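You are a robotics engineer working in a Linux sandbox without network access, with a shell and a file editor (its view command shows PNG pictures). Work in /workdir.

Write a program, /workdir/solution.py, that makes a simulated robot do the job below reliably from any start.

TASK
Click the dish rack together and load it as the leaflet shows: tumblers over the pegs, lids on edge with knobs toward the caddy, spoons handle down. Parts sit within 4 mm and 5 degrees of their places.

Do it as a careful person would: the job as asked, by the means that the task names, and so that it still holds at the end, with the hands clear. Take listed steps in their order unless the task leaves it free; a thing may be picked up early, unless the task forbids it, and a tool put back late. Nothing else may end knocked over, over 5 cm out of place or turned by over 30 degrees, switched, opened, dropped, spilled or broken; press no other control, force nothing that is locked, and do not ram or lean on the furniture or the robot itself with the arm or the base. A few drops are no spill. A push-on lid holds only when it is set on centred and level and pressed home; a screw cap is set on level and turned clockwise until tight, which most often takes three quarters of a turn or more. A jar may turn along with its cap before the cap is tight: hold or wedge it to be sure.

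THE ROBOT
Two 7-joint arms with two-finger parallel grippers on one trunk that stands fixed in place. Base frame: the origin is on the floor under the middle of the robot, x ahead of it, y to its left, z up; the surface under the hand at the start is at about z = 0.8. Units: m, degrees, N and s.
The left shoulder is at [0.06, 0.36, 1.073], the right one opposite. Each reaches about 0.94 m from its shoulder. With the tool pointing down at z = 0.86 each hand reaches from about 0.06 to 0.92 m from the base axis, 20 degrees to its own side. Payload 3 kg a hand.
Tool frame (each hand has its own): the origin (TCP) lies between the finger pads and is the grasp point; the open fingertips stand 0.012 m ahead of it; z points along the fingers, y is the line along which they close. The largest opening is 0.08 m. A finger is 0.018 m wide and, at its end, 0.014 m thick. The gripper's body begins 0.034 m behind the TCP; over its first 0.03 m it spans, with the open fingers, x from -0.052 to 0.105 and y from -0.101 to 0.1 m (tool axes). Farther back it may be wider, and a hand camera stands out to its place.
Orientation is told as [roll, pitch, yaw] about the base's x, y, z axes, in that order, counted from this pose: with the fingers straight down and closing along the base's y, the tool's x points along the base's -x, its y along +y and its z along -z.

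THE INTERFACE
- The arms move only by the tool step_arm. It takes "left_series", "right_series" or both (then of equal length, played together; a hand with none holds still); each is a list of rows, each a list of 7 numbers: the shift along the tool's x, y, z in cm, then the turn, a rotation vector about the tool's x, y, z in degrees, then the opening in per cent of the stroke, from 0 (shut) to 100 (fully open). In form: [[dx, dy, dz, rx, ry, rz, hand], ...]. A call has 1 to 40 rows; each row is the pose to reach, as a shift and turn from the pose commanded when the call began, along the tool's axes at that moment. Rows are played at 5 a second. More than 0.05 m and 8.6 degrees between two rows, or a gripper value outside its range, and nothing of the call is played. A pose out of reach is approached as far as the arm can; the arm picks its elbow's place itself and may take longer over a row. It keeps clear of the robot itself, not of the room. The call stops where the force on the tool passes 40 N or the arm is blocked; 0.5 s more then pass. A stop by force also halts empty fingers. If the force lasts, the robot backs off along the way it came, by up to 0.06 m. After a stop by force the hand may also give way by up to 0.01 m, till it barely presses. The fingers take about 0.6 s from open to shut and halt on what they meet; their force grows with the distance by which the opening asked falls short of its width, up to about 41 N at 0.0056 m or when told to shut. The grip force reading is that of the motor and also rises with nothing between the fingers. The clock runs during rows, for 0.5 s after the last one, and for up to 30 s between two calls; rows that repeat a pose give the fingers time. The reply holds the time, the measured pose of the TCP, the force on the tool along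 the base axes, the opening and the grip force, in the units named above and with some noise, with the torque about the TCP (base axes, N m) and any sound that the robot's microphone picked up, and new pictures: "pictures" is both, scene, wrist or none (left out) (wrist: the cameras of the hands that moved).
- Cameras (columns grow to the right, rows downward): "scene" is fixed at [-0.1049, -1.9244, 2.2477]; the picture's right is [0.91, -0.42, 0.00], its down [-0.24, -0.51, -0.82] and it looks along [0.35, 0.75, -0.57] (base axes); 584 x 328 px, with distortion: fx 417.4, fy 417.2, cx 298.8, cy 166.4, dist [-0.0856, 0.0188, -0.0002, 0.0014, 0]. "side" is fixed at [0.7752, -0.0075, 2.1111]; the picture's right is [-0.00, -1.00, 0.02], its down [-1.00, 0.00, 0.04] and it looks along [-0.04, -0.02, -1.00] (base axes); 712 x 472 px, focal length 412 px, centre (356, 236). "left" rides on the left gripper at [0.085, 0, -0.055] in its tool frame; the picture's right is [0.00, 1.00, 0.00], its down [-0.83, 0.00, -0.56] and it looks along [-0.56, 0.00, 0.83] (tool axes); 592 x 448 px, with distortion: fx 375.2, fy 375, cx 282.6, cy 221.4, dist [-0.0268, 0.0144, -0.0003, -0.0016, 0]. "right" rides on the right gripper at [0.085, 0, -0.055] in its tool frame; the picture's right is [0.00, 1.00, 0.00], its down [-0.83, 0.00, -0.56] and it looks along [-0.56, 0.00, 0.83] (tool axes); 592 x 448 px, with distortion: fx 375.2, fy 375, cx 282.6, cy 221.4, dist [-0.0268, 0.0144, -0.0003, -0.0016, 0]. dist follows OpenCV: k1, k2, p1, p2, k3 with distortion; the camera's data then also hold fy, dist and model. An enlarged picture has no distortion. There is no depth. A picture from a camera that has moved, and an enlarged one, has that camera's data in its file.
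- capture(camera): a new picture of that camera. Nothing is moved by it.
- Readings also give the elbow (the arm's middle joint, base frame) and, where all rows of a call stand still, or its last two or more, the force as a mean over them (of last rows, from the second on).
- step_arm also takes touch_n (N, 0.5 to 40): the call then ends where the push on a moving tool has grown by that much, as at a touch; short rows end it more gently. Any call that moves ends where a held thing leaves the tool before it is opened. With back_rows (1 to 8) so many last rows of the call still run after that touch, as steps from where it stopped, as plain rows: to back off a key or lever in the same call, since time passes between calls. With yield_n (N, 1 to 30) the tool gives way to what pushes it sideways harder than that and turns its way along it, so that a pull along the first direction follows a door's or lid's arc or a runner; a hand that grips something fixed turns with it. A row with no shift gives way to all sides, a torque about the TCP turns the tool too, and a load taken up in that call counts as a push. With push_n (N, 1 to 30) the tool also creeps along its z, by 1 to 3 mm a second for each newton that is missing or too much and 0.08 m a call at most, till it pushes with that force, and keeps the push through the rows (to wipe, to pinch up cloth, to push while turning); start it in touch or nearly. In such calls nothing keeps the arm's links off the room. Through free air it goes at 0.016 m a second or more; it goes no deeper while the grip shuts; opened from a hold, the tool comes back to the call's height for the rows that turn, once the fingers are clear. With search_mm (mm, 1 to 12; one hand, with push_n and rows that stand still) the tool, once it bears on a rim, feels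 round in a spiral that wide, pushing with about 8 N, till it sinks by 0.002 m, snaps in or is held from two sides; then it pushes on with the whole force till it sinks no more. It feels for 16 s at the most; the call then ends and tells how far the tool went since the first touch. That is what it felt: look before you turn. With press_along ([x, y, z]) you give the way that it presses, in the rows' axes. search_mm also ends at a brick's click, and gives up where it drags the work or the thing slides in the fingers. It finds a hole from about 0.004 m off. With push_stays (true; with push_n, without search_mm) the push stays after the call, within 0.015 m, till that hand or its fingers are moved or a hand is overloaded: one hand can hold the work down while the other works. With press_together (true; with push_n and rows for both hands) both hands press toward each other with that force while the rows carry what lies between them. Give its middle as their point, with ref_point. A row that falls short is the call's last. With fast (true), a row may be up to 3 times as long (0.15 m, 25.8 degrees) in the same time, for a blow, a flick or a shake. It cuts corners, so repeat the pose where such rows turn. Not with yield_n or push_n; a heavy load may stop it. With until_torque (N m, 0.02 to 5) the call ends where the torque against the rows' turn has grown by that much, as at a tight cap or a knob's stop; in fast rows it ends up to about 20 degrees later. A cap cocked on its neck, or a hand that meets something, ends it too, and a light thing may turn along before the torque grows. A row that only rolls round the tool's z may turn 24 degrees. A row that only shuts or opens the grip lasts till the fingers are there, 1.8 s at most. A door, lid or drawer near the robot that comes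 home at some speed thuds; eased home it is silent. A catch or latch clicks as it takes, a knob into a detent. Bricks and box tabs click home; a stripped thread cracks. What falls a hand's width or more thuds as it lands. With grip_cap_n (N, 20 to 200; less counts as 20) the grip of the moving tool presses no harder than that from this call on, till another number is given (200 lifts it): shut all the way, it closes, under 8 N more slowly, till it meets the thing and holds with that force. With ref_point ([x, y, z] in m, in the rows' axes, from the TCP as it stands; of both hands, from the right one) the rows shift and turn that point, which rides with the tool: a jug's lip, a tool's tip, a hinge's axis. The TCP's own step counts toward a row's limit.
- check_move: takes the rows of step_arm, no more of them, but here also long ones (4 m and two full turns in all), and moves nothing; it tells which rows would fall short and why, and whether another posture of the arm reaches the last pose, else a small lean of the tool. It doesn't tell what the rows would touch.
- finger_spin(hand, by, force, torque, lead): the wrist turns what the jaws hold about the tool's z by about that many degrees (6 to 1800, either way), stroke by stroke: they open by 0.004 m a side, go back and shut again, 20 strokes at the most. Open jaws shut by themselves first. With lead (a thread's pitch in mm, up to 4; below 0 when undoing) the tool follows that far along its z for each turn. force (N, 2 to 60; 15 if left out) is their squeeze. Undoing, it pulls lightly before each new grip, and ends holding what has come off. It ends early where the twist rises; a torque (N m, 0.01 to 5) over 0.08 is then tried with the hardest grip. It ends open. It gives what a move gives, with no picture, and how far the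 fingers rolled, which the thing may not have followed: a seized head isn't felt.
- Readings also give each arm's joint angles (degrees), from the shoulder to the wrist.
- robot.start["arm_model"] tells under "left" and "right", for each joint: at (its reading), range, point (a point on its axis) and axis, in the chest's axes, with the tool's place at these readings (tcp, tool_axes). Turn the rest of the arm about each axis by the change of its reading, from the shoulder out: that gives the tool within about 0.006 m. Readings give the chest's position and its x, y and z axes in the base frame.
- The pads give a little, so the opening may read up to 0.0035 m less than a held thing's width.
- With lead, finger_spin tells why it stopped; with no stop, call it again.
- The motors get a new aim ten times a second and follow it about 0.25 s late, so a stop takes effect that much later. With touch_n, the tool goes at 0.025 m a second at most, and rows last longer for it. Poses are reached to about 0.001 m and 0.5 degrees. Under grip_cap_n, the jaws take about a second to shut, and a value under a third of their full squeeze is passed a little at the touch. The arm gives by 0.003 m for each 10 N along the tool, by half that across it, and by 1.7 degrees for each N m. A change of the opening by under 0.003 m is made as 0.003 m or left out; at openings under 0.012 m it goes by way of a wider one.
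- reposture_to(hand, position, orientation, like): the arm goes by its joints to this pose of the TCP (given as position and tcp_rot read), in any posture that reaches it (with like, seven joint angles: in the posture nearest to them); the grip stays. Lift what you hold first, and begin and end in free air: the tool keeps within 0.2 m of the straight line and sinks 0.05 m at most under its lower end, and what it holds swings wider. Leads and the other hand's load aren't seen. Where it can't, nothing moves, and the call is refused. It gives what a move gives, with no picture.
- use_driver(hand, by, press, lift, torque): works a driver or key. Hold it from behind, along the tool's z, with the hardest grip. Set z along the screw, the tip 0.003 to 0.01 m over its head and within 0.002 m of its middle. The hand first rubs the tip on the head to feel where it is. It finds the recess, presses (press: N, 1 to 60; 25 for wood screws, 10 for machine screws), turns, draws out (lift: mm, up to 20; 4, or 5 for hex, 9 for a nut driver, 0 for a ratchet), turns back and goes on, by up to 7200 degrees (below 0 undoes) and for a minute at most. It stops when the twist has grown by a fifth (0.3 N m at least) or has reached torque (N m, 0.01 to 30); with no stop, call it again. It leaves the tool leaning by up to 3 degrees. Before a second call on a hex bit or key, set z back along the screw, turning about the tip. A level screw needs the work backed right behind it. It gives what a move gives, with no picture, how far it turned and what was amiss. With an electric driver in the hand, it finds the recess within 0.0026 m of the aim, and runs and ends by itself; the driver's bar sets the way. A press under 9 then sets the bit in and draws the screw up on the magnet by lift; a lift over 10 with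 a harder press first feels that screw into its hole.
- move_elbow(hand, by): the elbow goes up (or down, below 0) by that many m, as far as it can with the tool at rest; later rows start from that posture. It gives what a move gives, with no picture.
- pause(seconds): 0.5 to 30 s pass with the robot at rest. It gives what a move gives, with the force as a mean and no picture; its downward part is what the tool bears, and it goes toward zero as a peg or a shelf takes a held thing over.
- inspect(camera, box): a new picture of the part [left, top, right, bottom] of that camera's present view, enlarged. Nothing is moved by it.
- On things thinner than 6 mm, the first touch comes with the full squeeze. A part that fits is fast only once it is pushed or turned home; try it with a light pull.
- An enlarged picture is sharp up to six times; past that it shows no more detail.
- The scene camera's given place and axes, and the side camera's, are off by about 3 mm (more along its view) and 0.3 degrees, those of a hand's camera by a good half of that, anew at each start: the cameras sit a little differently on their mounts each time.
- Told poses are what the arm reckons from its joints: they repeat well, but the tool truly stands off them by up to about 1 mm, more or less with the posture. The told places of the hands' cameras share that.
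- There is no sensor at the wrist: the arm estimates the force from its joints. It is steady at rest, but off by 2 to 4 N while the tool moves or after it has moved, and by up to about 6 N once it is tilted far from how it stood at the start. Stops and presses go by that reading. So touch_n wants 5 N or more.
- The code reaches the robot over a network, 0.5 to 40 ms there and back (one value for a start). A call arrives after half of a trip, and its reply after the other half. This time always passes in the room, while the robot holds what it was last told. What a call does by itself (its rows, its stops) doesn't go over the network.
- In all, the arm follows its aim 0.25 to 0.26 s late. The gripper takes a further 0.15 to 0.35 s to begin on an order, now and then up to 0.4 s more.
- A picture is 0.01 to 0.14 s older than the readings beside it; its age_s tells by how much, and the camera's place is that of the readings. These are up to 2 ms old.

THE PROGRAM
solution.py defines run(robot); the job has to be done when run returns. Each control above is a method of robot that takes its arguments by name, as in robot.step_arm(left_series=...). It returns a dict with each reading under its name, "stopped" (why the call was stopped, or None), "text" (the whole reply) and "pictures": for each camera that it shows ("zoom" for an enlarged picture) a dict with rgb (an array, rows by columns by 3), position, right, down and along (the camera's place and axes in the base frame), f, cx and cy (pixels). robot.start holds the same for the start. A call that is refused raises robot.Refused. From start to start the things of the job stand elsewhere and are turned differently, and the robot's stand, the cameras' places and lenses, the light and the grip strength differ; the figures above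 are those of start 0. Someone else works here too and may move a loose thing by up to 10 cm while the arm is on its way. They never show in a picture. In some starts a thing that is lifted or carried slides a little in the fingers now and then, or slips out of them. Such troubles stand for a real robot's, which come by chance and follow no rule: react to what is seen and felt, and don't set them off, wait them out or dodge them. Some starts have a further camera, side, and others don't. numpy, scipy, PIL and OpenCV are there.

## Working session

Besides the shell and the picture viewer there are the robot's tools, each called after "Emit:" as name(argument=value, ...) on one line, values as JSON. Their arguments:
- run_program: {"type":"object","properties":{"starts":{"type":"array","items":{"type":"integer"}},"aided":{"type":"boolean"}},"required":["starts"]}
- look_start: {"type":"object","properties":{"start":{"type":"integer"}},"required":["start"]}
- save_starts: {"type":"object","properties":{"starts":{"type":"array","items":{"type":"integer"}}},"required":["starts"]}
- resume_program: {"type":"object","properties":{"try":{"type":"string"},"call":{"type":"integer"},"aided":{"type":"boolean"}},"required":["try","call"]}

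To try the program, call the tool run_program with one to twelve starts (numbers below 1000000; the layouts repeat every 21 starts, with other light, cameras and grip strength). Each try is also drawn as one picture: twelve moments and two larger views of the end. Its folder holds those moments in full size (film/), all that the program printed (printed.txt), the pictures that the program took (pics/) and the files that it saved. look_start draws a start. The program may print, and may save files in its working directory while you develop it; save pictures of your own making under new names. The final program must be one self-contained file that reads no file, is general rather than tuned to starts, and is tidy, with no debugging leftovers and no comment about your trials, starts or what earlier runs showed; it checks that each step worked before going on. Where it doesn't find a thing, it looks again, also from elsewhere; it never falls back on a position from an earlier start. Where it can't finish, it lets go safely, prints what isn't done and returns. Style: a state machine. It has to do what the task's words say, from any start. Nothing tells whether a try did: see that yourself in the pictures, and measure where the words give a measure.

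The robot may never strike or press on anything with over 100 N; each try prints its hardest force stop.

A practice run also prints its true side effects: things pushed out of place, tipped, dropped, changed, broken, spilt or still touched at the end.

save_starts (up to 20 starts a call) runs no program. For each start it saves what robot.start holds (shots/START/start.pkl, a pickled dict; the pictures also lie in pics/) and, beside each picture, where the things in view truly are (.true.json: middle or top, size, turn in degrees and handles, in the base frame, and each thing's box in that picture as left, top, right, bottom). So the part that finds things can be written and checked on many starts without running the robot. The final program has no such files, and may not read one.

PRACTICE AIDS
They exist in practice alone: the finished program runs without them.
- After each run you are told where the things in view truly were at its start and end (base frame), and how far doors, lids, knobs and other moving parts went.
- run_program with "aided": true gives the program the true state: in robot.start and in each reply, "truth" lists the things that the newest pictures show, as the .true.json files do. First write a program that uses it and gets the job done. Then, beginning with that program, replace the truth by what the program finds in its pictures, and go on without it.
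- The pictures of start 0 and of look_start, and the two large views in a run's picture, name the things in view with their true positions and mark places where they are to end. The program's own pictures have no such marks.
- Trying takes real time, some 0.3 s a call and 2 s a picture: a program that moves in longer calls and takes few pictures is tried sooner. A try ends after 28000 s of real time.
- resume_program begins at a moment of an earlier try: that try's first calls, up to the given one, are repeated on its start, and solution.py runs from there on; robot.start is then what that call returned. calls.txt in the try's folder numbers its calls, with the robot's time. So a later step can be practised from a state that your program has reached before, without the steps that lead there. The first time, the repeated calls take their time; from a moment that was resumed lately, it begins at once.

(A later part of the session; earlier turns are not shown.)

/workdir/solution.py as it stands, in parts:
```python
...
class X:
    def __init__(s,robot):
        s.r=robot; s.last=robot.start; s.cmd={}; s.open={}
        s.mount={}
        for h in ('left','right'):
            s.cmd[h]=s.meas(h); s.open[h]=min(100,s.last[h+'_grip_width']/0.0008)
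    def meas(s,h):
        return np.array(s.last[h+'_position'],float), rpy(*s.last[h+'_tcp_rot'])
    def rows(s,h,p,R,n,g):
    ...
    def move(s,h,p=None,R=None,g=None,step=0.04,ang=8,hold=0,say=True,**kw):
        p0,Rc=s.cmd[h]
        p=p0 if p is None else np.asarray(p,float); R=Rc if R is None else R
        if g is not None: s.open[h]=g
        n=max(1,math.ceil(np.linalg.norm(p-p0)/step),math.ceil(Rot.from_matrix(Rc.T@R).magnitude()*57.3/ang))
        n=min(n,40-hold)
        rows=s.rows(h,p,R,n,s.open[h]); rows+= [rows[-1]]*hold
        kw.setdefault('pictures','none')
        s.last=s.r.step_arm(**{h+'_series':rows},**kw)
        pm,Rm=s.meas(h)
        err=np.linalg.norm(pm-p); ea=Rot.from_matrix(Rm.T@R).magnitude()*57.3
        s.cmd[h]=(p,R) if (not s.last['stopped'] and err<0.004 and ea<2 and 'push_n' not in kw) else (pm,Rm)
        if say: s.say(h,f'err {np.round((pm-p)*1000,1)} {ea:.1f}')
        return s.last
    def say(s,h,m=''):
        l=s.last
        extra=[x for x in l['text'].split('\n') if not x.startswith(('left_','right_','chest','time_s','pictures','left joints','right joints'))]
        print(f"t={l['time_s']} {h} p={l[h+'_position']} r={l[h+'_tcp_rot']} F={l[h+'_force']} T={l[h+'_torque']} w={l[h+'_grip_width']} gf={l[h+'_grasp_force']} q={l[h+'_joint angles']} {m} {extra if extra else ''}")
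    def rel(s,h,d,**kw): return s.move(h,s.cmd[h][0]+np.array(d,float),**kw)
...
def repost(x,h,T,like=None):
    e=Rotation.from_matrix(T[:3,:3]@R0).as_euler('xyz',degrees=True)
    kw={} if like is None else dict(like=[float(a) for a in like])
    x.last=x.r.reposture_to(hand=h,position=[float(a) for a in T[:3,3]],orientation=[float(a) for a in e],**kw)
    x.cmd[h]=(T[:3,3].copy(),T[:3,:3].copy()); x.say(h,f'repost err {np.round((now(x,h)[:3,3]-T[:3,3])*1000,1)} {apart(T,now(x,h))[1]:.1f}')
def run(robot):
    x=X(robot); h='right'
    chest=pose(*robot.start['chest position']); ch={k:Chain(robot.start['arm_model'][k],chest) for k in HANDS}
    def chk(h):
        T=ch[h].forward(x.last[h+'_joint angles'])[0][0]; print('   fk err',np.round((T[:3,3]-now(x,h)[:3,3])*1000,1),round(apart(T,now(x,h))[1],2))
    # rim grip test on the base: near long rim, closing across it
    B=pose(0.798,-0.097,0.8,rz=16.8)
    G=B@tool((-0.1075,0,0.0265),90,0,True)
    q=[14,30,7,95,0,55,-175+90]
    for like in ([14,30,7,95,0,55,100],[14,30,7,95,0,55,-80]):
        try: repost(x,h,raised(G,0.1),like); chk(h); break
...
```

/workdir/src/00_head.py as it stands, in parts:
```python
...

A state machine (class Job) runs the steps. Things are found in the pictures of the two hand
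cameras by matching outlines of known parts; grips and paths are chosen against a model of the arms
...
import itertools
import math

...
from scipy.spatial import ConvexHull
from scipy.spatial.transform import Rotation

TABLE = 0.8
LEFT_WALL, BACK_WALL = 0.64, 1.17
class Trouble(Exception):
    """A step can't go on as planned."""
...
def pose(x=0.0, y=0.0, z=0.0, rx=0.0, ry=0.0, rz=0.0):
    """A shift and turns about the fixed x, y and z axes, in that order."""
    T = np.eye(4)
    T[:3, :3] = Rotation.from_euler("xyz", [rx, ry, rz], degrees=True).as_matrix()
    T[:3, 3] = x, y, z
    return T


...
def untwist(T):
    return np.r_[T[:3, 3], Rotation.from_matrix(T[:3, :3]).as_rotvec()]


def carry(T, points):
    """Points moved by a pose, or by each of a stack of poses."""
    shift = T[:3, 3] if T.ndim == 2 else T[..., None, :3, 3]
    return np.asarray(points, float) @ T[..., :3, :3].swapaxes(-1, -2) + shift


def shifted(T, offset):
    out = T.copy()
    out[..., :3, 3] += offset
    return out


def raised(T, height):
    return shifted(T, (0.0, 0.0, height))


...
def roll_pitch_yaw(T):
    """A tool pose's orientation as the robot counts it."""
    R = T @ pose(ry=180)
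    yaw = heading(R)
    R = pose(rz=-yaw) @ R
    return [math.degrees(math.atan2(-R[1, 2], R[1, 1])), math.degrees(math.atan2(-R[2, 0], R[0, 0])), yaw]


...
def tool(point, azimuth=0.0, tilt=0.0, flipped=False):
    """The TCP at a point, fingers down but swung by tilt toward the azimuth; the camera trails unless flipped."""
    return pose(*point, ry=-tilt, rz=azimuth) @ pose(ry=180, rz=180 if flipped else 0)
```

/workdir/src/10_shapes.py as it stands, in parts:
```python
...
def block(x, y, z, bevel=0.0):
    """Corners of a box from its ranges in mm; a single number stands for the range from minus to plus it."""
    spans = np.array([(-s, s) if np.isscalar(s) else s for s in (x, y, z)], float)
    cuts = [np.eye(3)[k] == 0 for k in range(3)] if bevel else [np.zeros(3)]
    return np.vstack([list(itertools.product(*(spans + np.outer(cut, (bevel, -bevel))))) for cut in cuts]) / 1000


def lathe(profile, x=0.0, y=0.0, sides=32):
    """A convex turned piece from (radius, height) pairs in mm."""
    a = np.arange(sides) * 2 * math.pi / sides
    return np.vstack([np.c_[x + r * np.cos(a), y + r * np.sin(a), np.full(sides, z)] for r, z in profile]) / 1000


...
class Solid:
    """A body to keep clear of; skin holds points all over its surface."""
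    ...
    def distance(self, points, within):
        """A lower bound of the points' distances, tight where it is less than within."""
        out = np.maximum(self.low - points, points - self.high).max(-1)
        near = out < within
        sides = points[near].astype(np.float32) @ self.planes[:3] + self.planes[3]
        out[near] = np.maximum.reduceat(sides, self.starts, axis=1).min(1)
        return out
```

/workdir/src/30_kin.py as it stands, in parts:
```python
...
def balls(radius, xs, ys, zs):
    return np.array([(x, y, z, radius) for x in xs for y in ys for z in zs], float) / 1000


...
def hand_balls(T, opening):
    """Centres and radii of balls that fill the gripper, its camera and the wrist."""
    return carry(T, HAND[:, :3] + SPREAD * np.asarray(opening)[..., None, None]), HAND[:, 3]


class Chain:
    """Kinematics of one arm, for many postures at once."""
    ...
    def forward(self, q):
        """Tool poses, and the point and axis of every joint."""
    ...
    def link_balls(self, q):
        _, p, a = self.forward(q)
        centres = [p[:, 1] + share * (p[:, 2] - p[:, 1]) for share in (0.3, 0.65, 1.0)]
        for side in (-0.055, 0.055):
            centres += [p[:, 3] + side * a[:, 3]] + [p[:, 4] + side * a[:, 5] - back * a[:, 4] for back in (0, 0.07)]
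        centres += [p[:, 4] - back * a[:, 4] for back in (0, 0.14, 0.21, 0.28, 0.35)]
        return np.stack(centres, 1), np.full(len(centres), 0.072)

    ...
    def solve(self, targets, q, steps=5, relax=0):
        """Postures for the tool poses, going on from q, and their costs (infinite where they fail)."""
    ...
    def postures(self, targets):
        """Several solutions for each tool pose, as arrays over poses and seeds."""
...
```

```bash
cd /workdir && cat > src/15_parts.py <<'E'


# ---------------------------------------------------------------- the parts

@dataclass
class Grip:
    """A tool pose in the thing's frame, the width it closes on, the opening to come with, and a handicap."""
    T: np.ndarray
    width: float
    opening: float
    cost: float = 0.0


@dataclass(eq=False)
class Kind:
    """A type of thing. Turned about its z by any of twins it is the same; lift frees it from where it sits."""
    name: str
    solid: Solid
    grips: list = ()
    twins: tuple = (0, 180)
    lift: float = 0.1


def pinches(point, azimuth, tilts, width, opening, cost=0.0, rise=0.0):
    """Grips at a point in mm that close across the azimuth and lean along it, with the camera on either side."""
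    return [Grip(raised(tool(np.array(point) / 1000, azimuth, tilt, flipped), rise * abs(math.sin(math.radians(tilt)))),
                 width / 1000, opening / 1000, cost + (tilt / 50) ** 2) for tilt in tilts for flipped in (False, True)]


def tray(x, y, floor, top, side, end):
    return [block(x, y, floor)] + [block(sorted((s * x, s * (x - side))), y, (floor[1], top)) for s in (-1, 1)] \
        + [block(x, sorted((s * y, s * (y - end))), (floor[1], top)) for s in (-1, 1)]


def lid_shape(radius, sides):
    return [lathe([(radius, 0), (radius, 2.5), (0.7 * radius, 8), (0.4 * radius, 12), (10, 14)], sides=sides),
            lathe([(10, 14), (8, 19), (10, 23)], sides=sides),
            lathe([(11, 23), (13.5, 25), (13.5, 35.5), (11, 38)], sides=sides)]


ROUND = tuple(range(0, 360, 15))
PEGS = [(x, y) for x in (48.5, -48.5) for y in (100, 0, -100)]
PEG = [(19.2, 12), (12, 52), (7, 58.7)]
LID_SLOTS = (146, 76, 6, -64)
PANEL_EDGE = [(80, -17), (80, 0), (100, 0), (100, 12), (96, 18), (88, 31), (85, 39), (84, 46), (84, 64), (85, 71),
              (88, 79), (96, 92), (100, 98), (100, 110), (60, 110), (60, 121), (57, 124)]
CUP = [(29.2, 0), (22.1, 77.7), (19.5, 80)]
CELLS = (80, 40, 0, -40, -80)

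BASE = Kind("base", Solid(tray(110, 180, (0, 12), 28, 5, 21) + [lathe(PEG, x, y, 8) for x, y in PEGS], 0.025),
            pinches((107.5, 0, 26.5), 90, (-30, -15, 0, 15, 30), 5, 24, rise=0.009), lift=0.06)
PANEL = Kind("panel", Solid([block(80, 5, (-17, 0)), block(100, 5, (0, 110)), block(60, 5, (110, 124))], 0.02),
             pinches((0, 0, 114), 0, (-30, -15, 0, 15, 30), 10, 34), lift=0.05)
HOLDER = Kind("panel holder", Solid([block(90, 55, (0, 21))]))
BASKET = Kind("basket", Solid(tray(110, 180, (0, 19), 75, 7, 6) + [block(105, (-135, -131), (19, 66))]
                              + [block(sorted((s * 22, s * 56)), (y - 16, y + 11), (19, 70))
                                 for s in (-1, 1) for y in LID_SLOTS], 0.025),
              [grip for side in (-1, 1) for grip in pinches((side * 107, 0, 60), 90, (-30, -15, 0, 15, 30), 5, 30)],
              twins=(0,), lift=0.06)
TUMBLER = Kind("tumbler", Solid([lathe(CUP, sides=16)]), pinches((0, 0, 67), 0, (0, 12, 24, 36), 46, 74),
               ROUND, lift=0.10)
LARGE_LID, SMALL_LID = (Kind(name, Solid(lid_shape(radius, 16)),
                             [Grip(tool((0, 0, 0.032), 0, tilt), 0.027, 0.046, (tilt / 60) ** 2)
                              for tilt in (25, 30, 35, 40, 45)], ROUND, lift=0.08)
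                        for name, radius in (("large lid", 75), ("small lid", 60)))
CADDY = Kind("caddy", Solid([block(102.5, sorted((s * 13, s * 18.5)), (0, 85)) for s in (-1, 1)]
                            + [block((max(x - 7, -102.5), min(x + 7, 102.5)), 13, (0, 85))
                               for x in range(-100, 101, 40)], 0.015),
             pinches((20, 0, 82), 90, (-10, 0, 10), 14, 22, cost=0.3)
             + pinches((0, 0, 74), 0, (-45, -30, -15, 0, 15, 30, 45), 37, 62), lift=0.09)
SPOON = Kind("spoon", Solid([block(7, 5, (0, 92)), block(3, 2, (92, 113)), block(15.5, 4, (113, 158), 3)], 0.01),
             [Grip(pose(0, 0.009, 0.085, rx=90) @ pose(rz=turn), 0.014, 0.026) for turn in (-90, 90)], (0,), lift=0.10)
MAT = Kind("mat", Solid([block(260, 190, (0, 4))]))
LEAFLET = Kind("leaflet", Solid([np.array([(x, y, z) for x, z in ((0, 0), (0.12, 0.3), (0.2, 0))
                                           for y in (-0.22, 0.22)])]))


@dataclass(eq=False)
class Thing:
    kind: Kind
    T: np.ndarray
E
cat > src/40_arm.py <<'E'


# ---------------------------------------------------------------- planning and moving

class Cell:
    """The robot, its latest readings and what is known to stand on the table."""

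    def __init__(self, robot):
        self.robot = robot
        self.reading = robot.start
        self.things = []
        self.arms = [Arm(self, side) for side in ("left", "right")]

    def call(self, control, **arguments):
        self.reading = getattr(self.robot, control)(**arguments)
        for arm in self.arms:
            if arm.load:
                arm.load.T = arm.T @ arm.held
        return self.reading

    def gaps(self, centres, radii, skip=(), floor=True):
        """The smallest gap to the room and its things, for each set of balls."""
        gap = np.minimum(LEFT_WALL - centres[..., 1], BACK_WALL - centres[..., 0])
        if floor:
            gap = np.minimum(gap, centres[..., 2] - TABLE)
        within = np.max(radii) + 0.04
        low, high = centres.reshape(-1, 3).min(0) - within, centres.reshape(-1, 3).max(0) + within
        for thing in self.things:
            corners = carry(thing.T, thing.kind.solid.corners)
            if thing not in skip and (corners.max(0) > low).all() and (corners.min(0) < high).all():
                gap = np.minimum(gap, thing.kind.solid.distance(carry(inv(thing.T), centres), within))
        return np.minimum((gap - radii).min(-1), 0.04)


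@dataclass
class Visit:
    """A straight way down to or up from a grip: the hovers of the empty and the loaded hand, and their postures."""
    contact: np.ndarray
    empty: np.ndarray
    q_empty: np.ndarray
    q_loaded: np.ndarray


class Arm:
    def __init__(self, cell, side):
        start = cell.robot.start
        chest = pose(*start["chest position"])
        chest[:3, :3] = np.array(start["chest axes"]).T
        self.cell, self.side = cell, side
        self.chain = Chain(start["arm_model"][side], chest)
        self.home = np.array([0, -45, 0, 135, 0, 80, 0], float)
        self.opening = 0.08
        self.load, self.held = None, None
        self.mount = np.eye(4)

    def read(self, name):
        return np.array(self.cell.reading[f"{self.side}_{name}"], float)

    @property
    def T(self):
        return pose(*self.read("position"), *self.read("tcp_rot")) @ pose(ry=180)

    @property
    def q(self):
        return self.read("joint angles")

    @property
    def width(self):
        return float(self.read("grip_width"))

    @property
    def other(self):
        return next(arm for arm in self.cell.arms if arm is not self)

    def body(self, q):
        """Balls that fill the arm in these postures."""
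        hand, links = hand_balls(self.chain.forward(q)[0], self.width), self.chain.link_balls(q)
        return np.concatenate([hand[0], links[0]], 1), np.r_[hand[1], links[1]]

    def gaps(self, q):
        """How far the arm and its load stay from everything, the other arm included, in each posture."""
        centres, radii = self.body(q)
        if self.load:
            skin = carry(self.chain.forward(q)[0] @ self.held, self.load.kind.solid.skin)
            centres, radii = np.concatenate([centres, skin], 1), np.r_[radii, np.zeros(skin.shape[1])]
        theirs, sizes = (part[..., 2 * len(FINGER)::2, :] if part.ndim == 3 else part[2 * len(FINGER)::2]
                         for part in self.other.body(self.other.q))
        between = cdist(centres.reshape(-1, 3), theirs[0]) - sizes
        between = (between.min(1).reshape(len(centres), -1) - radii).min(1) - 0.02
        return np.minimum(self.cell.gaps(centres, radii, skip=[self.load]), between)

    # -- choosing grips

    def visits(self, thing, grips, places, lift, touching=()):
        """Costs and visits for every grip at every place of the thing; touching names what it may rub on there."""
        cell, solid = self.cell, thing.kind.solid
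        shape = (len(grips), len(places))
        places = np.tile(places, (len(grips), 1, 1))
        contact = places @ np.repeat([grip.T for grip in grips], shape[1], 0)
        opening = np.repeat([grip.opening for grip in grips], shape[1])
        cost = np.full(len(contact), np.inf)
        found = np.full(len(contact), None)
        wrist = contact[:, :3, 3] - 0.21 * contact[:, :3, 2]
        live = np.flatnonzero((norm(wrist - self.chain.shoulder, axis=1) < 0.82) & (contact[:, 2, 2] < 0.1))

        def hand_gap(way):
            gap = np.full(len(live), np.inf)
            for share in (0, 0.15, 0.35, 0.65, 1):
                centres, radii = hand_balls(shifted(contact[live], share * way), opening[live])
                own = solid.distance(carry(inv(places[live]), centres), 0.06) - radii
                gap = np.minimum(gap, np.where(own.min(1) > 0, cell.gaps(centres, radii, [thing]), -1))
            return gap

        if len(live):
            ways = np.stack([np.tile((0, 0, 0.1), (len(live), 1)), -0.1 * contact[live, :3, 2]])
            gaps = np.stack([hand_gap(way) for way in ways])
            pick = (gaps[1] > gaps[0] + 0.001).astype(int), np.arange(len(live))
            clear = gaps[pick] > 0.001
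            live, way, gap = live[clear], ways[pick][clear], gaps[pick][clear]
        if len(live):
            q, costs = self.chain.postures(contact[live])
            links = cell.gaps(*self.chain.link_balls(q.reshape(-1, 7)), [thing]).reshape(costs.shape)
            costs = costs + np.where(links > 0.005, np.exp(-links / 0.015), np.inf)
            q, total, ends = q[np.arange(len(q)), costs.argmin(1)], costs.min(1), []
            for offset in (way, np.array([0, 0, lift])):
                end = q
                for share in (0.5, 1):
                    end, extra = self.chain.solve(shifted(contact[live], share * offset), end)
                    total = total + 0.15 * extra
                ends.append(end)
            for share in (0.2, 0.6, 1):
                gap = np.minimum(gap, cell.gaps(*hand_balls(raised(contact[live], share * lift), opening[live]), [thing]))
                skin = carry(raised(places[live], share * lift), solid.skin)
                total[cell.gaps(skin, 0.0, [thing, *touching], floor=False) < 0.001] = np.inf
            cost[live] = total + np.where(gap > 0.001, 3 * np.exp(-gap / 0.005), np.inf)
            for k, n in enumerate(live):
                found[n] = Visit(contact[n], shifted(contact[n], way[k]), ends[0][k], ends[1][k])
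        return cost.reshape(shape), found.reshape(shape)

    # -- moving

    def passable(self, a, b, margin):
        share = np.linspace(0, 1, int(np.abs(b - a).max() / 2.5) + 4)[:, None]
        q = a + share * (b - a)
        tcp = self.chain.forward(q)[0][:, :3, 3]
        straight = tcp[0] + share * (tcp[-1] - tcp[0])
        if norm(tcp - straight, axis=1).max() > 0.16 or tcp[:, 2].min() < straight[:, 2].min() - 0.04:
            return False
        gaps = self.gaps(q)
        away = norm(np.stack([q - a, q - b]), axis=2)
        return (gaps >= np.minimum(margin, (gaps[[0, -1], None] - 0.002 + 0.0005 * away).min(0))).all()

    def route(self, goal, barred):
        """Postures to pass on the way to the goal, by a lazy search among raised and scattered ones."""
        start = self.q
        if not barred and self.passable(start, goal, 0.025):
            return [goal]
        nodes = [start, goal]
        for q in (start, goal):
            T = self.chain.forward(q)[0]
            for _ in range(4):
                T = shifted(T, (0, 0, 0.06))
                q = self.chain.solve(T, np.atleast_2d(q), steps=8)[0][0]
                nodes.append(q)
        rng = np.random.default_rng(len(barred))
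        nodes += list(rng.dirichlet(np.ones(3), 40) @ np.array([nodes[5], nodes[9], self.home])
                      + rng.normal(0, 12, (40, 7)))
        nodes = np.clip(nodes, self.chain.low + 4, self.chain.high - 4)
        nodes = nodes[(self.gaps(nodes) > 0.012) | (np.arange(len(nodes)) < 2)]
        for margin in (0.025, 0.008):
            length = cdist(nodes, nodes) + 30
            for a, b in barred:
                length[np.ix_(norm(nodes - a, axis=1) < 3, norm(nodes - b, axis=1) < 3)] = 0
            checked = set()
            for _ in range(250):
                before = dijkstra(length, indices=0, return_predecessors=True)[1]
                path = [1]
                while path[0] > 0:
                    path.insert(0, before[path[0]])
                if path[0] < 0:
                    break
                legs = [leg for leg in zip(path, path[1:]) if leg not in checked]
                blocked = next((leg for leg in legs if not self.passable(*nodes[list(leg)], margin)), None)
                if blocked is None:
                    return list(nodes[path[1:]])
                checked.update(legs[:legs.index(blocked)])
                length[blocked] = 0
        raise Trouble(f"the {self.side} arm finds no free way")

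    def travel(self, goal):
        """Go to a posture through free air."""
        barred = []
        while np.abs(self.q - goal).max() > 0.5:
            if len(barred) > 5:
                raise Trouble(f"the {self.side} arm refuses every way")
            for q in self.route(goal, barred):
                T = self.chain.forward(q)[0][0]
                try:
                    reply = self.cell.call("reposture_to", hand=self.side, position=T[:3, 3].tolist(),
                                           orientation=roll_pitch_yaw(T), like=q.tolist())
                except self.cell.robot.Refused:
                    barred.append((self.q, q))
                    break
                if reply["stopped"]:
                    raise Trouble(f"the {self.side} arm was stopped: {reply['stopped']}")
            else:
                return

    def step(self, step, pace=0.04, hold=0, **options):
        """Move by a six-vector in the tool's axes from the commanded pose."""
        count = math.ceil(max(norm(step[:3]) / pace, norm(step[3:]) / (3 * pace), 1e-3))
        count = min(count, 40 - hold)
        rows = [[*(100 * step[:3] * share), *np.degrees(step[3:] * share), 1250 * self.opening]
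                for share in np.minimum(np.arange(1, count + hold + 1) / count, 1)]
        options.setdefault("pictures", "none")
        return self.cell.call("step_arm", **{f"{self.side}_series": np.array(rows).tolist()}, **options)

    def line(self, target, **options):
        return self.step(untwist(inv(self.T) @ target), **options)

    def nudge(self, offset, **options):
        return self.step(np.r_[np.asarray(offset) @ self.T[:3, :3], 0, 0, 0], **options)

    def set_jaws(self, opening, **options):
        self.opening = opening
        return self.step(np.zeros(6), **options)
E
sed -i 's/^import math$/import math\nfrom dataclasses import dataclass/; s/^from scipy.spatial.transform/from scipy.spatial.distance import cdist\nfrom scipy.spatial.transform/' src/00_head.py
cat > dev/spy.py <<'E'


import time as _time, pickle as _pickle
class Spy:
    def __init__(s, robot, quiet=False):
        s._r = robot; s.start = robot.start; s.Refused = robot.Refused; s.n = 0; s.quiet = quiet; s.truth=[]
    def __getattr__(s, name):
        def f(**kw):
            try: l = getattr(s._r, name)(**kw)
            except s.Refused as e:
                print('   REFUSED', name, str(e)[:300]); raise
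            s.n += 1
            if 'truth' in l and l.get('pictures'): s.truth = l['truth']
            h = kw.get('hand') or ('left' if 'left_series' in kw else 'right' if 'right_series' in kw else None)
            if name == 'pause': h = getattr(s, 'h', 'right')
            if h and name != 'check_move':
                s.h = h
                extra = [x[:160] for x in l['text'].split('\n') if not x.startswith(('left_', 'right_', 'chest', 'time_s', 'pictures', 'left joints', 'right joints', 'stops so far', 'truth'))]
                if not s.quiet or extra:
                    print(f"#{s.n} t={l['time_s']} {h[0]} {name[:4]} p={l[h+'_position']} r={l[h+'_tcp_rot']} F={l[h+'_force']} w={l[h+'_grip_width']}" + (f" T={l[h+'_torque']}" if name == 'pause' else '') + (f" dq={np.abs(np.array(l[h+'_joint angles'])-kw['like']).max():.0f}" if 'like' in kw else ''), *extra)
            return l
        return f
def truth(cell, name, cam='side'):
    r = cell.robot.capture(camera=cam); out = [t for t in r.get('truth', []) if name in t['name']]
    for t in out: print('   TRUTH', t['name'], t['centre'], t['yaw'], t['tilt'], t['foot_top_z'])
    return out
def from_truth(t):
    n, c, yaw = t['name'], t['centre'], t['yaw']
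    if n == 'rack base': return Thing(BASE, pose(c[0], c[1], c[2]-0.029, rz=yaw))
    if n == 'rack basket': return Thing(BASKET, pose(c[0], c[1], c[2]-0.037, rz=yaw-180))
    if n == 'spoon caddy': return Thing(CADDY, pose(c[0], c[1], c[2]-0.042, rz=yaw))
    if 'tumbler' in n: return Thing(TUMBLER, pose(c[0], c[1], c[2]-0.040))
    if 'lid' in n: return Thing(LARGE_LID if 'large' in n else SMALL_LID, pose(c[0], c[1], c[2]-0.019))
    if 'spoon' in n: return Thing(SPOON, pose(c[0], c[1], c[2], rz=yaw) @ pose(rx=90) @ pose(z=-0.079))
E
cat > mk.sh <<'E'
#!/bin/bash
cat src/*.py "$@" > solution.py
E
cat > dev/fake.py <<'E'
import pickle,glob,json,time,sys
for f in sorted(glob.glob('/workdir/src/*.py')): exec(compile(open(f).read(),f,'exec'))
exec(open('/workdir/dev/spy.py').read())
np.set_printoptions(precision=3,suppress=True,linewidth=170)
class Fake:
    class Refused(Exception): pass
    def __init__(s,n):
        s.start=pickle.load(open(f'/workdir/shots/{n}/start.pkl','rb')); s.l=dict(s.start)
        s.start['truth']=json.load(open(glob.glob(f'/workdir/shots/{n}/pics/*side.true.json')[0]))['things']
E
cat > dev/t2.py <<'E'
exec(open('dev/fake.py').read())
r=Fake(3); cell=Cell(r); cell.things=[from_truth(t) for t in r.start['truth']]
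L,R=cell.arms
of=lambda k:[t for t in cell.things if t.kind is k]
def variants(kind,T): return np.array([T@pose(rz=a) for a in kind.twins])
def show(arm,th,T,lift=None,touch=()):
    t=time.time(); c,v=arm.visits(th,th.kind.grips,variants(th.kind,T),lift or th.kind.lift,touch); print(arm.side,th.kind.name,T[:3,3],'%.2fs'%(time.time()-t),c.min(1),np.isfinite(c).sum(1))
for th in cell.things:
    show(R if th.T[1,3]<0.2 else L,th,th.T)
B=pose(0.745,-0.115,0.8); of(BASE)[0].T=B
cell.things+= [Thing(PANEL,B@pose(0,s*0.1695,0.032)) for s in (-1,1)]
for (x,y),th in zip(PEGS,of(TUMBLER)):
    T=B@pose(x/1000,y/1000,0.012); show(R,th,T,touch=of(BASE)); th.T=T
K=B@pose(z=0.142); bk=of(BASKET)[0]; show(L,bk,K,touch=of(PANEL)); bk.T=K
for y,th in zip(LID_SLOTS,of(LARGE_LID)+of(SMALL_LID)):
    T=K@pose(0,(y+4)/1000,0.0976 if th.kind is LARGE_LID else 0.0801,rx=90); show(R,th,T,touch=[bk]); th.T=T
cd=of(CADDY)[0]; C=K@pose(0,-0.155,0.019); show(R,cd,C,touch=[bk]); cd.T=C
for x,th in zip((80,40,0),of(SPOON)):
    T=C@pose(x/1000,0,0.012,rz=180); show(R,th,T,touch=[cd]); th.T=T
E
python3 dev/t2.py
```

```text
right base [ 0.797 -0.098  0.8  ] 0.03s [0.514   inf 0.621 0.441 0.863 0.47  1.233 0.441   inf 0.437] [1 0 1 1 1 1 1 1 0 1]
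right tumbler [ 0.467 -0.405  0.804] 0.32s [1.492 1.492 1.106 0.876 1.162 0.603 1.527 0.631] [22 22 20 23  8 21  8 22]
right tumbler [ 0.464 -0.51   0.804] 0.31s [1.198 1.198 0.898 0.699 1.215 0.48  1.429 0.547] [21 21 20 22  8 21  7 21]
right tumbler [ 0.461 -0.615  0.804] 0.29s [0.773 0.773 0.651 0.441 0.572 0.346 0.507 0.482] [21 21 20 23 13 21 13 21]
right tumbler [ 0.562 -0.408  0.804] 0.38s [0.591 0.591 0.452 0.376 0.413 0.291 0.484 0.261] [22 22 21 23 14 23 12 22]
right tumbler [ 0.559 -0.513  0.804] 0.36s [0.508 0.508 0.412 0.339 0.436 0.298 0.485 0.34 ] [22 22 22 23  9 23  7 22]
right tumbler [ 0.556 -0.618  0.804] 0.35s [0.379 0.379 0.381 0.276 0.364 0.261 0.385 0.299] [23 23 22 23 14 24 13 22]
left basket [0.726 0.358 0.8  ] 0.05s [  inf   inf   inf   inf   inf   inf   inf   inf   inf   inf   inf   inf 1.101 0.908 1.181 0.85  1.563 0.911   inf   inf] [0 0 0 0 0 0 0 0 0 0 0 0 1 1 1 1 1 1 0 0]
right large lid [ 0.856 -0.43   0.804] 0.11s [0.515 0.562 0.744 1.868   inf] [12 12 12  8  0]
right large lid [ 0.851 -0.615  0.804] 0.10s [0.648 0.656 0.904 2.069   inf] [9 9 9 6 0]
right small lid [ 0.686 -0.431  0.804] 0.23s [0.353 0.414 0.601 1.756   inf] [16 15 15  8  0]
right small lid [ 0.682 -0.596  0.804] 0.24s [0.41  0.43  0.591 1.726   inf] [16 16 14  6  0]
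left caddy [0.517 0.431 0.8  ] 0.07s [inf inf inf inf inf inf inf inf inf inf inf inf inf inf inf inf inf inf inf inf] [0 0 0 0 0 0 0 0 0 0 0 0 0 0 0 0 0 0 0 0]
right spoon [0.421 0.041 0.805] 0.03s [2.351 2.364] [1 1]
right spoon [ 0.448 -0.035  0.805] 0.02s [2.38  2.453] [1 1]
right spoon [ 0.438 -0.111  0.805] 0.03s [2.543 2.646] [1 1]
right tumbler [ 0.793 -0.015  0.812] 0.14s [  inf   inf 1.054   inf 0.654   inf 0.717 1.877] [0 0 3 0 3 0 4 5]
right tumbler [ 0.793 -0.115  0.812] 0.30s [0.764 0.764 0.454 0.547 0.699 0.499 1.001 0.66 ] [22 22 16 15 11 12  7  8]
right tumbler [ 0.793 -0.215  0.812] 0.17s [1.122 1.122 1.266   inf 1.031   inf 1.39  0.762] [3 3 3 0 1 0 2 4]
right tumbler [ 0.697 -0.015  0.812] 0.20s [0.67  0.67  0.368   inf 0.405 3.193 0.728 1.187] [4 4 5 0 5 1 4 7]
right tumbler [ 0.697 -0.115  0.812] 0.39s [0.296 0.296 0.351 0.303 0.473 0.343 0.716 0.518] [23 23 22 23 14 24 11 18]
right tumbler [ 0.697 -0.215  0.812] 0.23s [0.92  0.92  0.783   inf 1.042 2.51  1.391 0.688] [4 4 4 0 2 1 2 7]
left basket [ 0.745 -0.115  0.942] 0.03s [  inf   inf   inf 0.882   inf 0.587   inf   inf   inf   inf   inf   inf   inf   inf   inf   inf   inf   inf   inf   inf] [0 0 0 1 0 1 0 0 0 0 0 0 0 0 0 0 0 0 0 0]
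right large lid [0.745 0.035 1.04 ] 0.09s [2.236 1.372 0.913 0.934 1.055] [3 3 3 3 3]
right large lid [ 0.745 -0.035  1.04 ] 0.10s [2.123 1.25  0.803 0.79  0.862] [3 3 3 3 3]
right small lid [ 0.745 -0.105  1.022] 0.09s [2.658 2.26  2.167 2.185 2.226] [1 1 1 1 1]
right small lid [ 0.745 -0.175  1.022] 0.08s [  inf   inf   inf 2.871 2.255] [0 0 0 1 1]
right caddy [ 0.745 -0.27   0.961] 0.06s [0.578 0.484 0.575 0.465 0.578 0.45    inf   inf   inf   inf   inf   inf   inf   inf   inf   inf   inf   inf   inf   inf] [2 1 2 2 1 2 0 0 0 0 0 0 0 0 0 0 0 0 0 0]
right spoon [ 0.825 -0.27   0.973] 0.03s [3.392 3.518] [1 1]
right spoon [ 0.785 -0.27   0.973] 0.04s [inf inf] [0 0]
right spoon [ 0.745 -0.27   0.973] 0.04s [inf inf] [0 0]
```

```bash
cd /workdir && python3 - <<'E'
s=open('src/40_arm.py').read()
s=s.replace('''        opening = np.repeat([grip.opening for grip in grips], shape[1])
''','''        opening, width = np.repeat([(grip.opening, grip.width) for grip in grips], shape[1], 0).T
''').replace("share * lift), opening[live]), [thing]))","share * lift), width[live]), [thing]))")
open('src/40_arm.py','w').write(s)
E
cat > dev/t3.py <<'E'
exec(open('dev/fake.py').read())
r=Fake(3); cell=Cell(r); cell.things=[from_truth(t) for t in r.start['truth']]
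L,R=cell.arms
cd=[t for t in cell.things if t.kind is CADDY][0]
print([ (t.kind.name,t.T[:3,3]) for t in cell.things if t.T[1,3]>0.2])
C=np.array([cd.T@g.T for g in CADDY.grips])
print(cell.gaps(*hand_balls(C,0.022),[cd]))
q,c=L.chain.postures(C); print(c.min(1)); print(cell.gaps(*L.chain.link_balls(q[:,0]),[cd])); print(cell.gaps(carry(cd.T[None],CADDY.solid.skin),0.0,[cd],floor=False))
E
python3 dev/t3.py
```

```text
[('basket', array([0.726, 0.358, 0.8  ])), ('caddy', array([0.517, 0.431, 0.8  ]))]
[0.038 0.033 0.04  0.04  0.04  0.04  0.012 0.012 0.021 0.021 0.028 0.028 0.033 0.033 0.028 0.028 0.026 0.026 0.005 0.005]
[0.29  0.407 0.496 0.581 0.918 0.957 0.209   inf 0.268 2.898 0.38    inf 0.54  1.571 0.619 0.771 0.567 0.587 0.522 0.507]
[-0.079 -0.08  -0.085 -0.085 -0.115 -0.114 -0.091 -0.087 -0.079 -0.074 -0.084 -0.079 -0.098 -0.097 -0.101 -0.104 -0.098 -0.098 -0.111 -0.108]
[0.035]
```

```bash
cd /workdir && cat >> dev/t3.py <<'E'
print(q[6],c[6]); print(L.chain.link_balls(q[6,:1])[0]); print(L.chain.points, r.start['chest axes'])
E
python3 dev/t3.py | tail -32
```

```text
[('basket', array([0.726, 0.358, 0.8  ])), ('caddy', array([0.517, 0.431, 0.8  ]))]
[0.038 0.033 0.04  0.04  0.04  0.04  0.012 0.012 0.021 0.021 0.028 0.028 0.033 0.033 0.028 0.028 0.026 0.026 0.005 0.005]
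[0.29  0.407 0.496 0.581 0.918 0.957 0.209   inf 0.268 2.898 0.38    inf 0.54  1.571 0.619 0.771 0.567 0.587 0.522 0.507]
[-0.079 -0.08  -0.085 -0.085 -0.115 -0.114 -0.091 -0.087 -0.079 -0.074 -0.084 -0.079 -0.098 -0.097 -0.101 -0.104 -0.098 -0.098 -0.111 -0.108]
[0.035]
[[ 17.407  18.79  -13.675 128.317 -37.212  64.904 -33.714]
 [ 13.482  18.56   -9.666 128.183 -38.377  65.611 -32.898]
 [  8.523  18.4    -4.595 128.017 -39.792  66.509 -31.915]
 [  0.061  18.449   4.082 127.736 -42.123  68.085 -30.311]
 [ -1.633  18.508   5.823 127.679 -42.585  68.412 -29.996]
 [ -4.013  18.619   8.271 127.598 -43.234  68.88  -29.555]] [0.222 0.214 0.209 0.209 0.21  0.213]
[[[0.089 0.351 1.163]
  [0.123 0.34  1.268]
  [0.157 0.329 1.372]
  [0.231 0.271 1.342]
  [0.485 0.284 1.051]
  [0.524 0.286 0.992]
  [0.24  0.38  1.351]
  [0.547 0.364 1.094]
  [0.586 0.366 1.035]
  [0.516 0.324 1.072]
  [0.594 0.327 0.956]
  [0.633 0.329 0.897]
  [0.671 0.33  0.839]
  [0.71  0.332 0.781]]]
[[ 0.06   0.36   1.073]
 [ 0.06   0.36   1.073]
 [-0.048  0.445  1.358]
 [ 0.002  0.39   1.393]
 [ 0.271  0.107  1.348]
 [ 0.271  0.107  1.348]
 [ 0.333  0.044  1.241]] [[1.0, 0.0, 0.0], [0.0, 1.0, 0.0], [0.0, 0.0, 1.0]]
```

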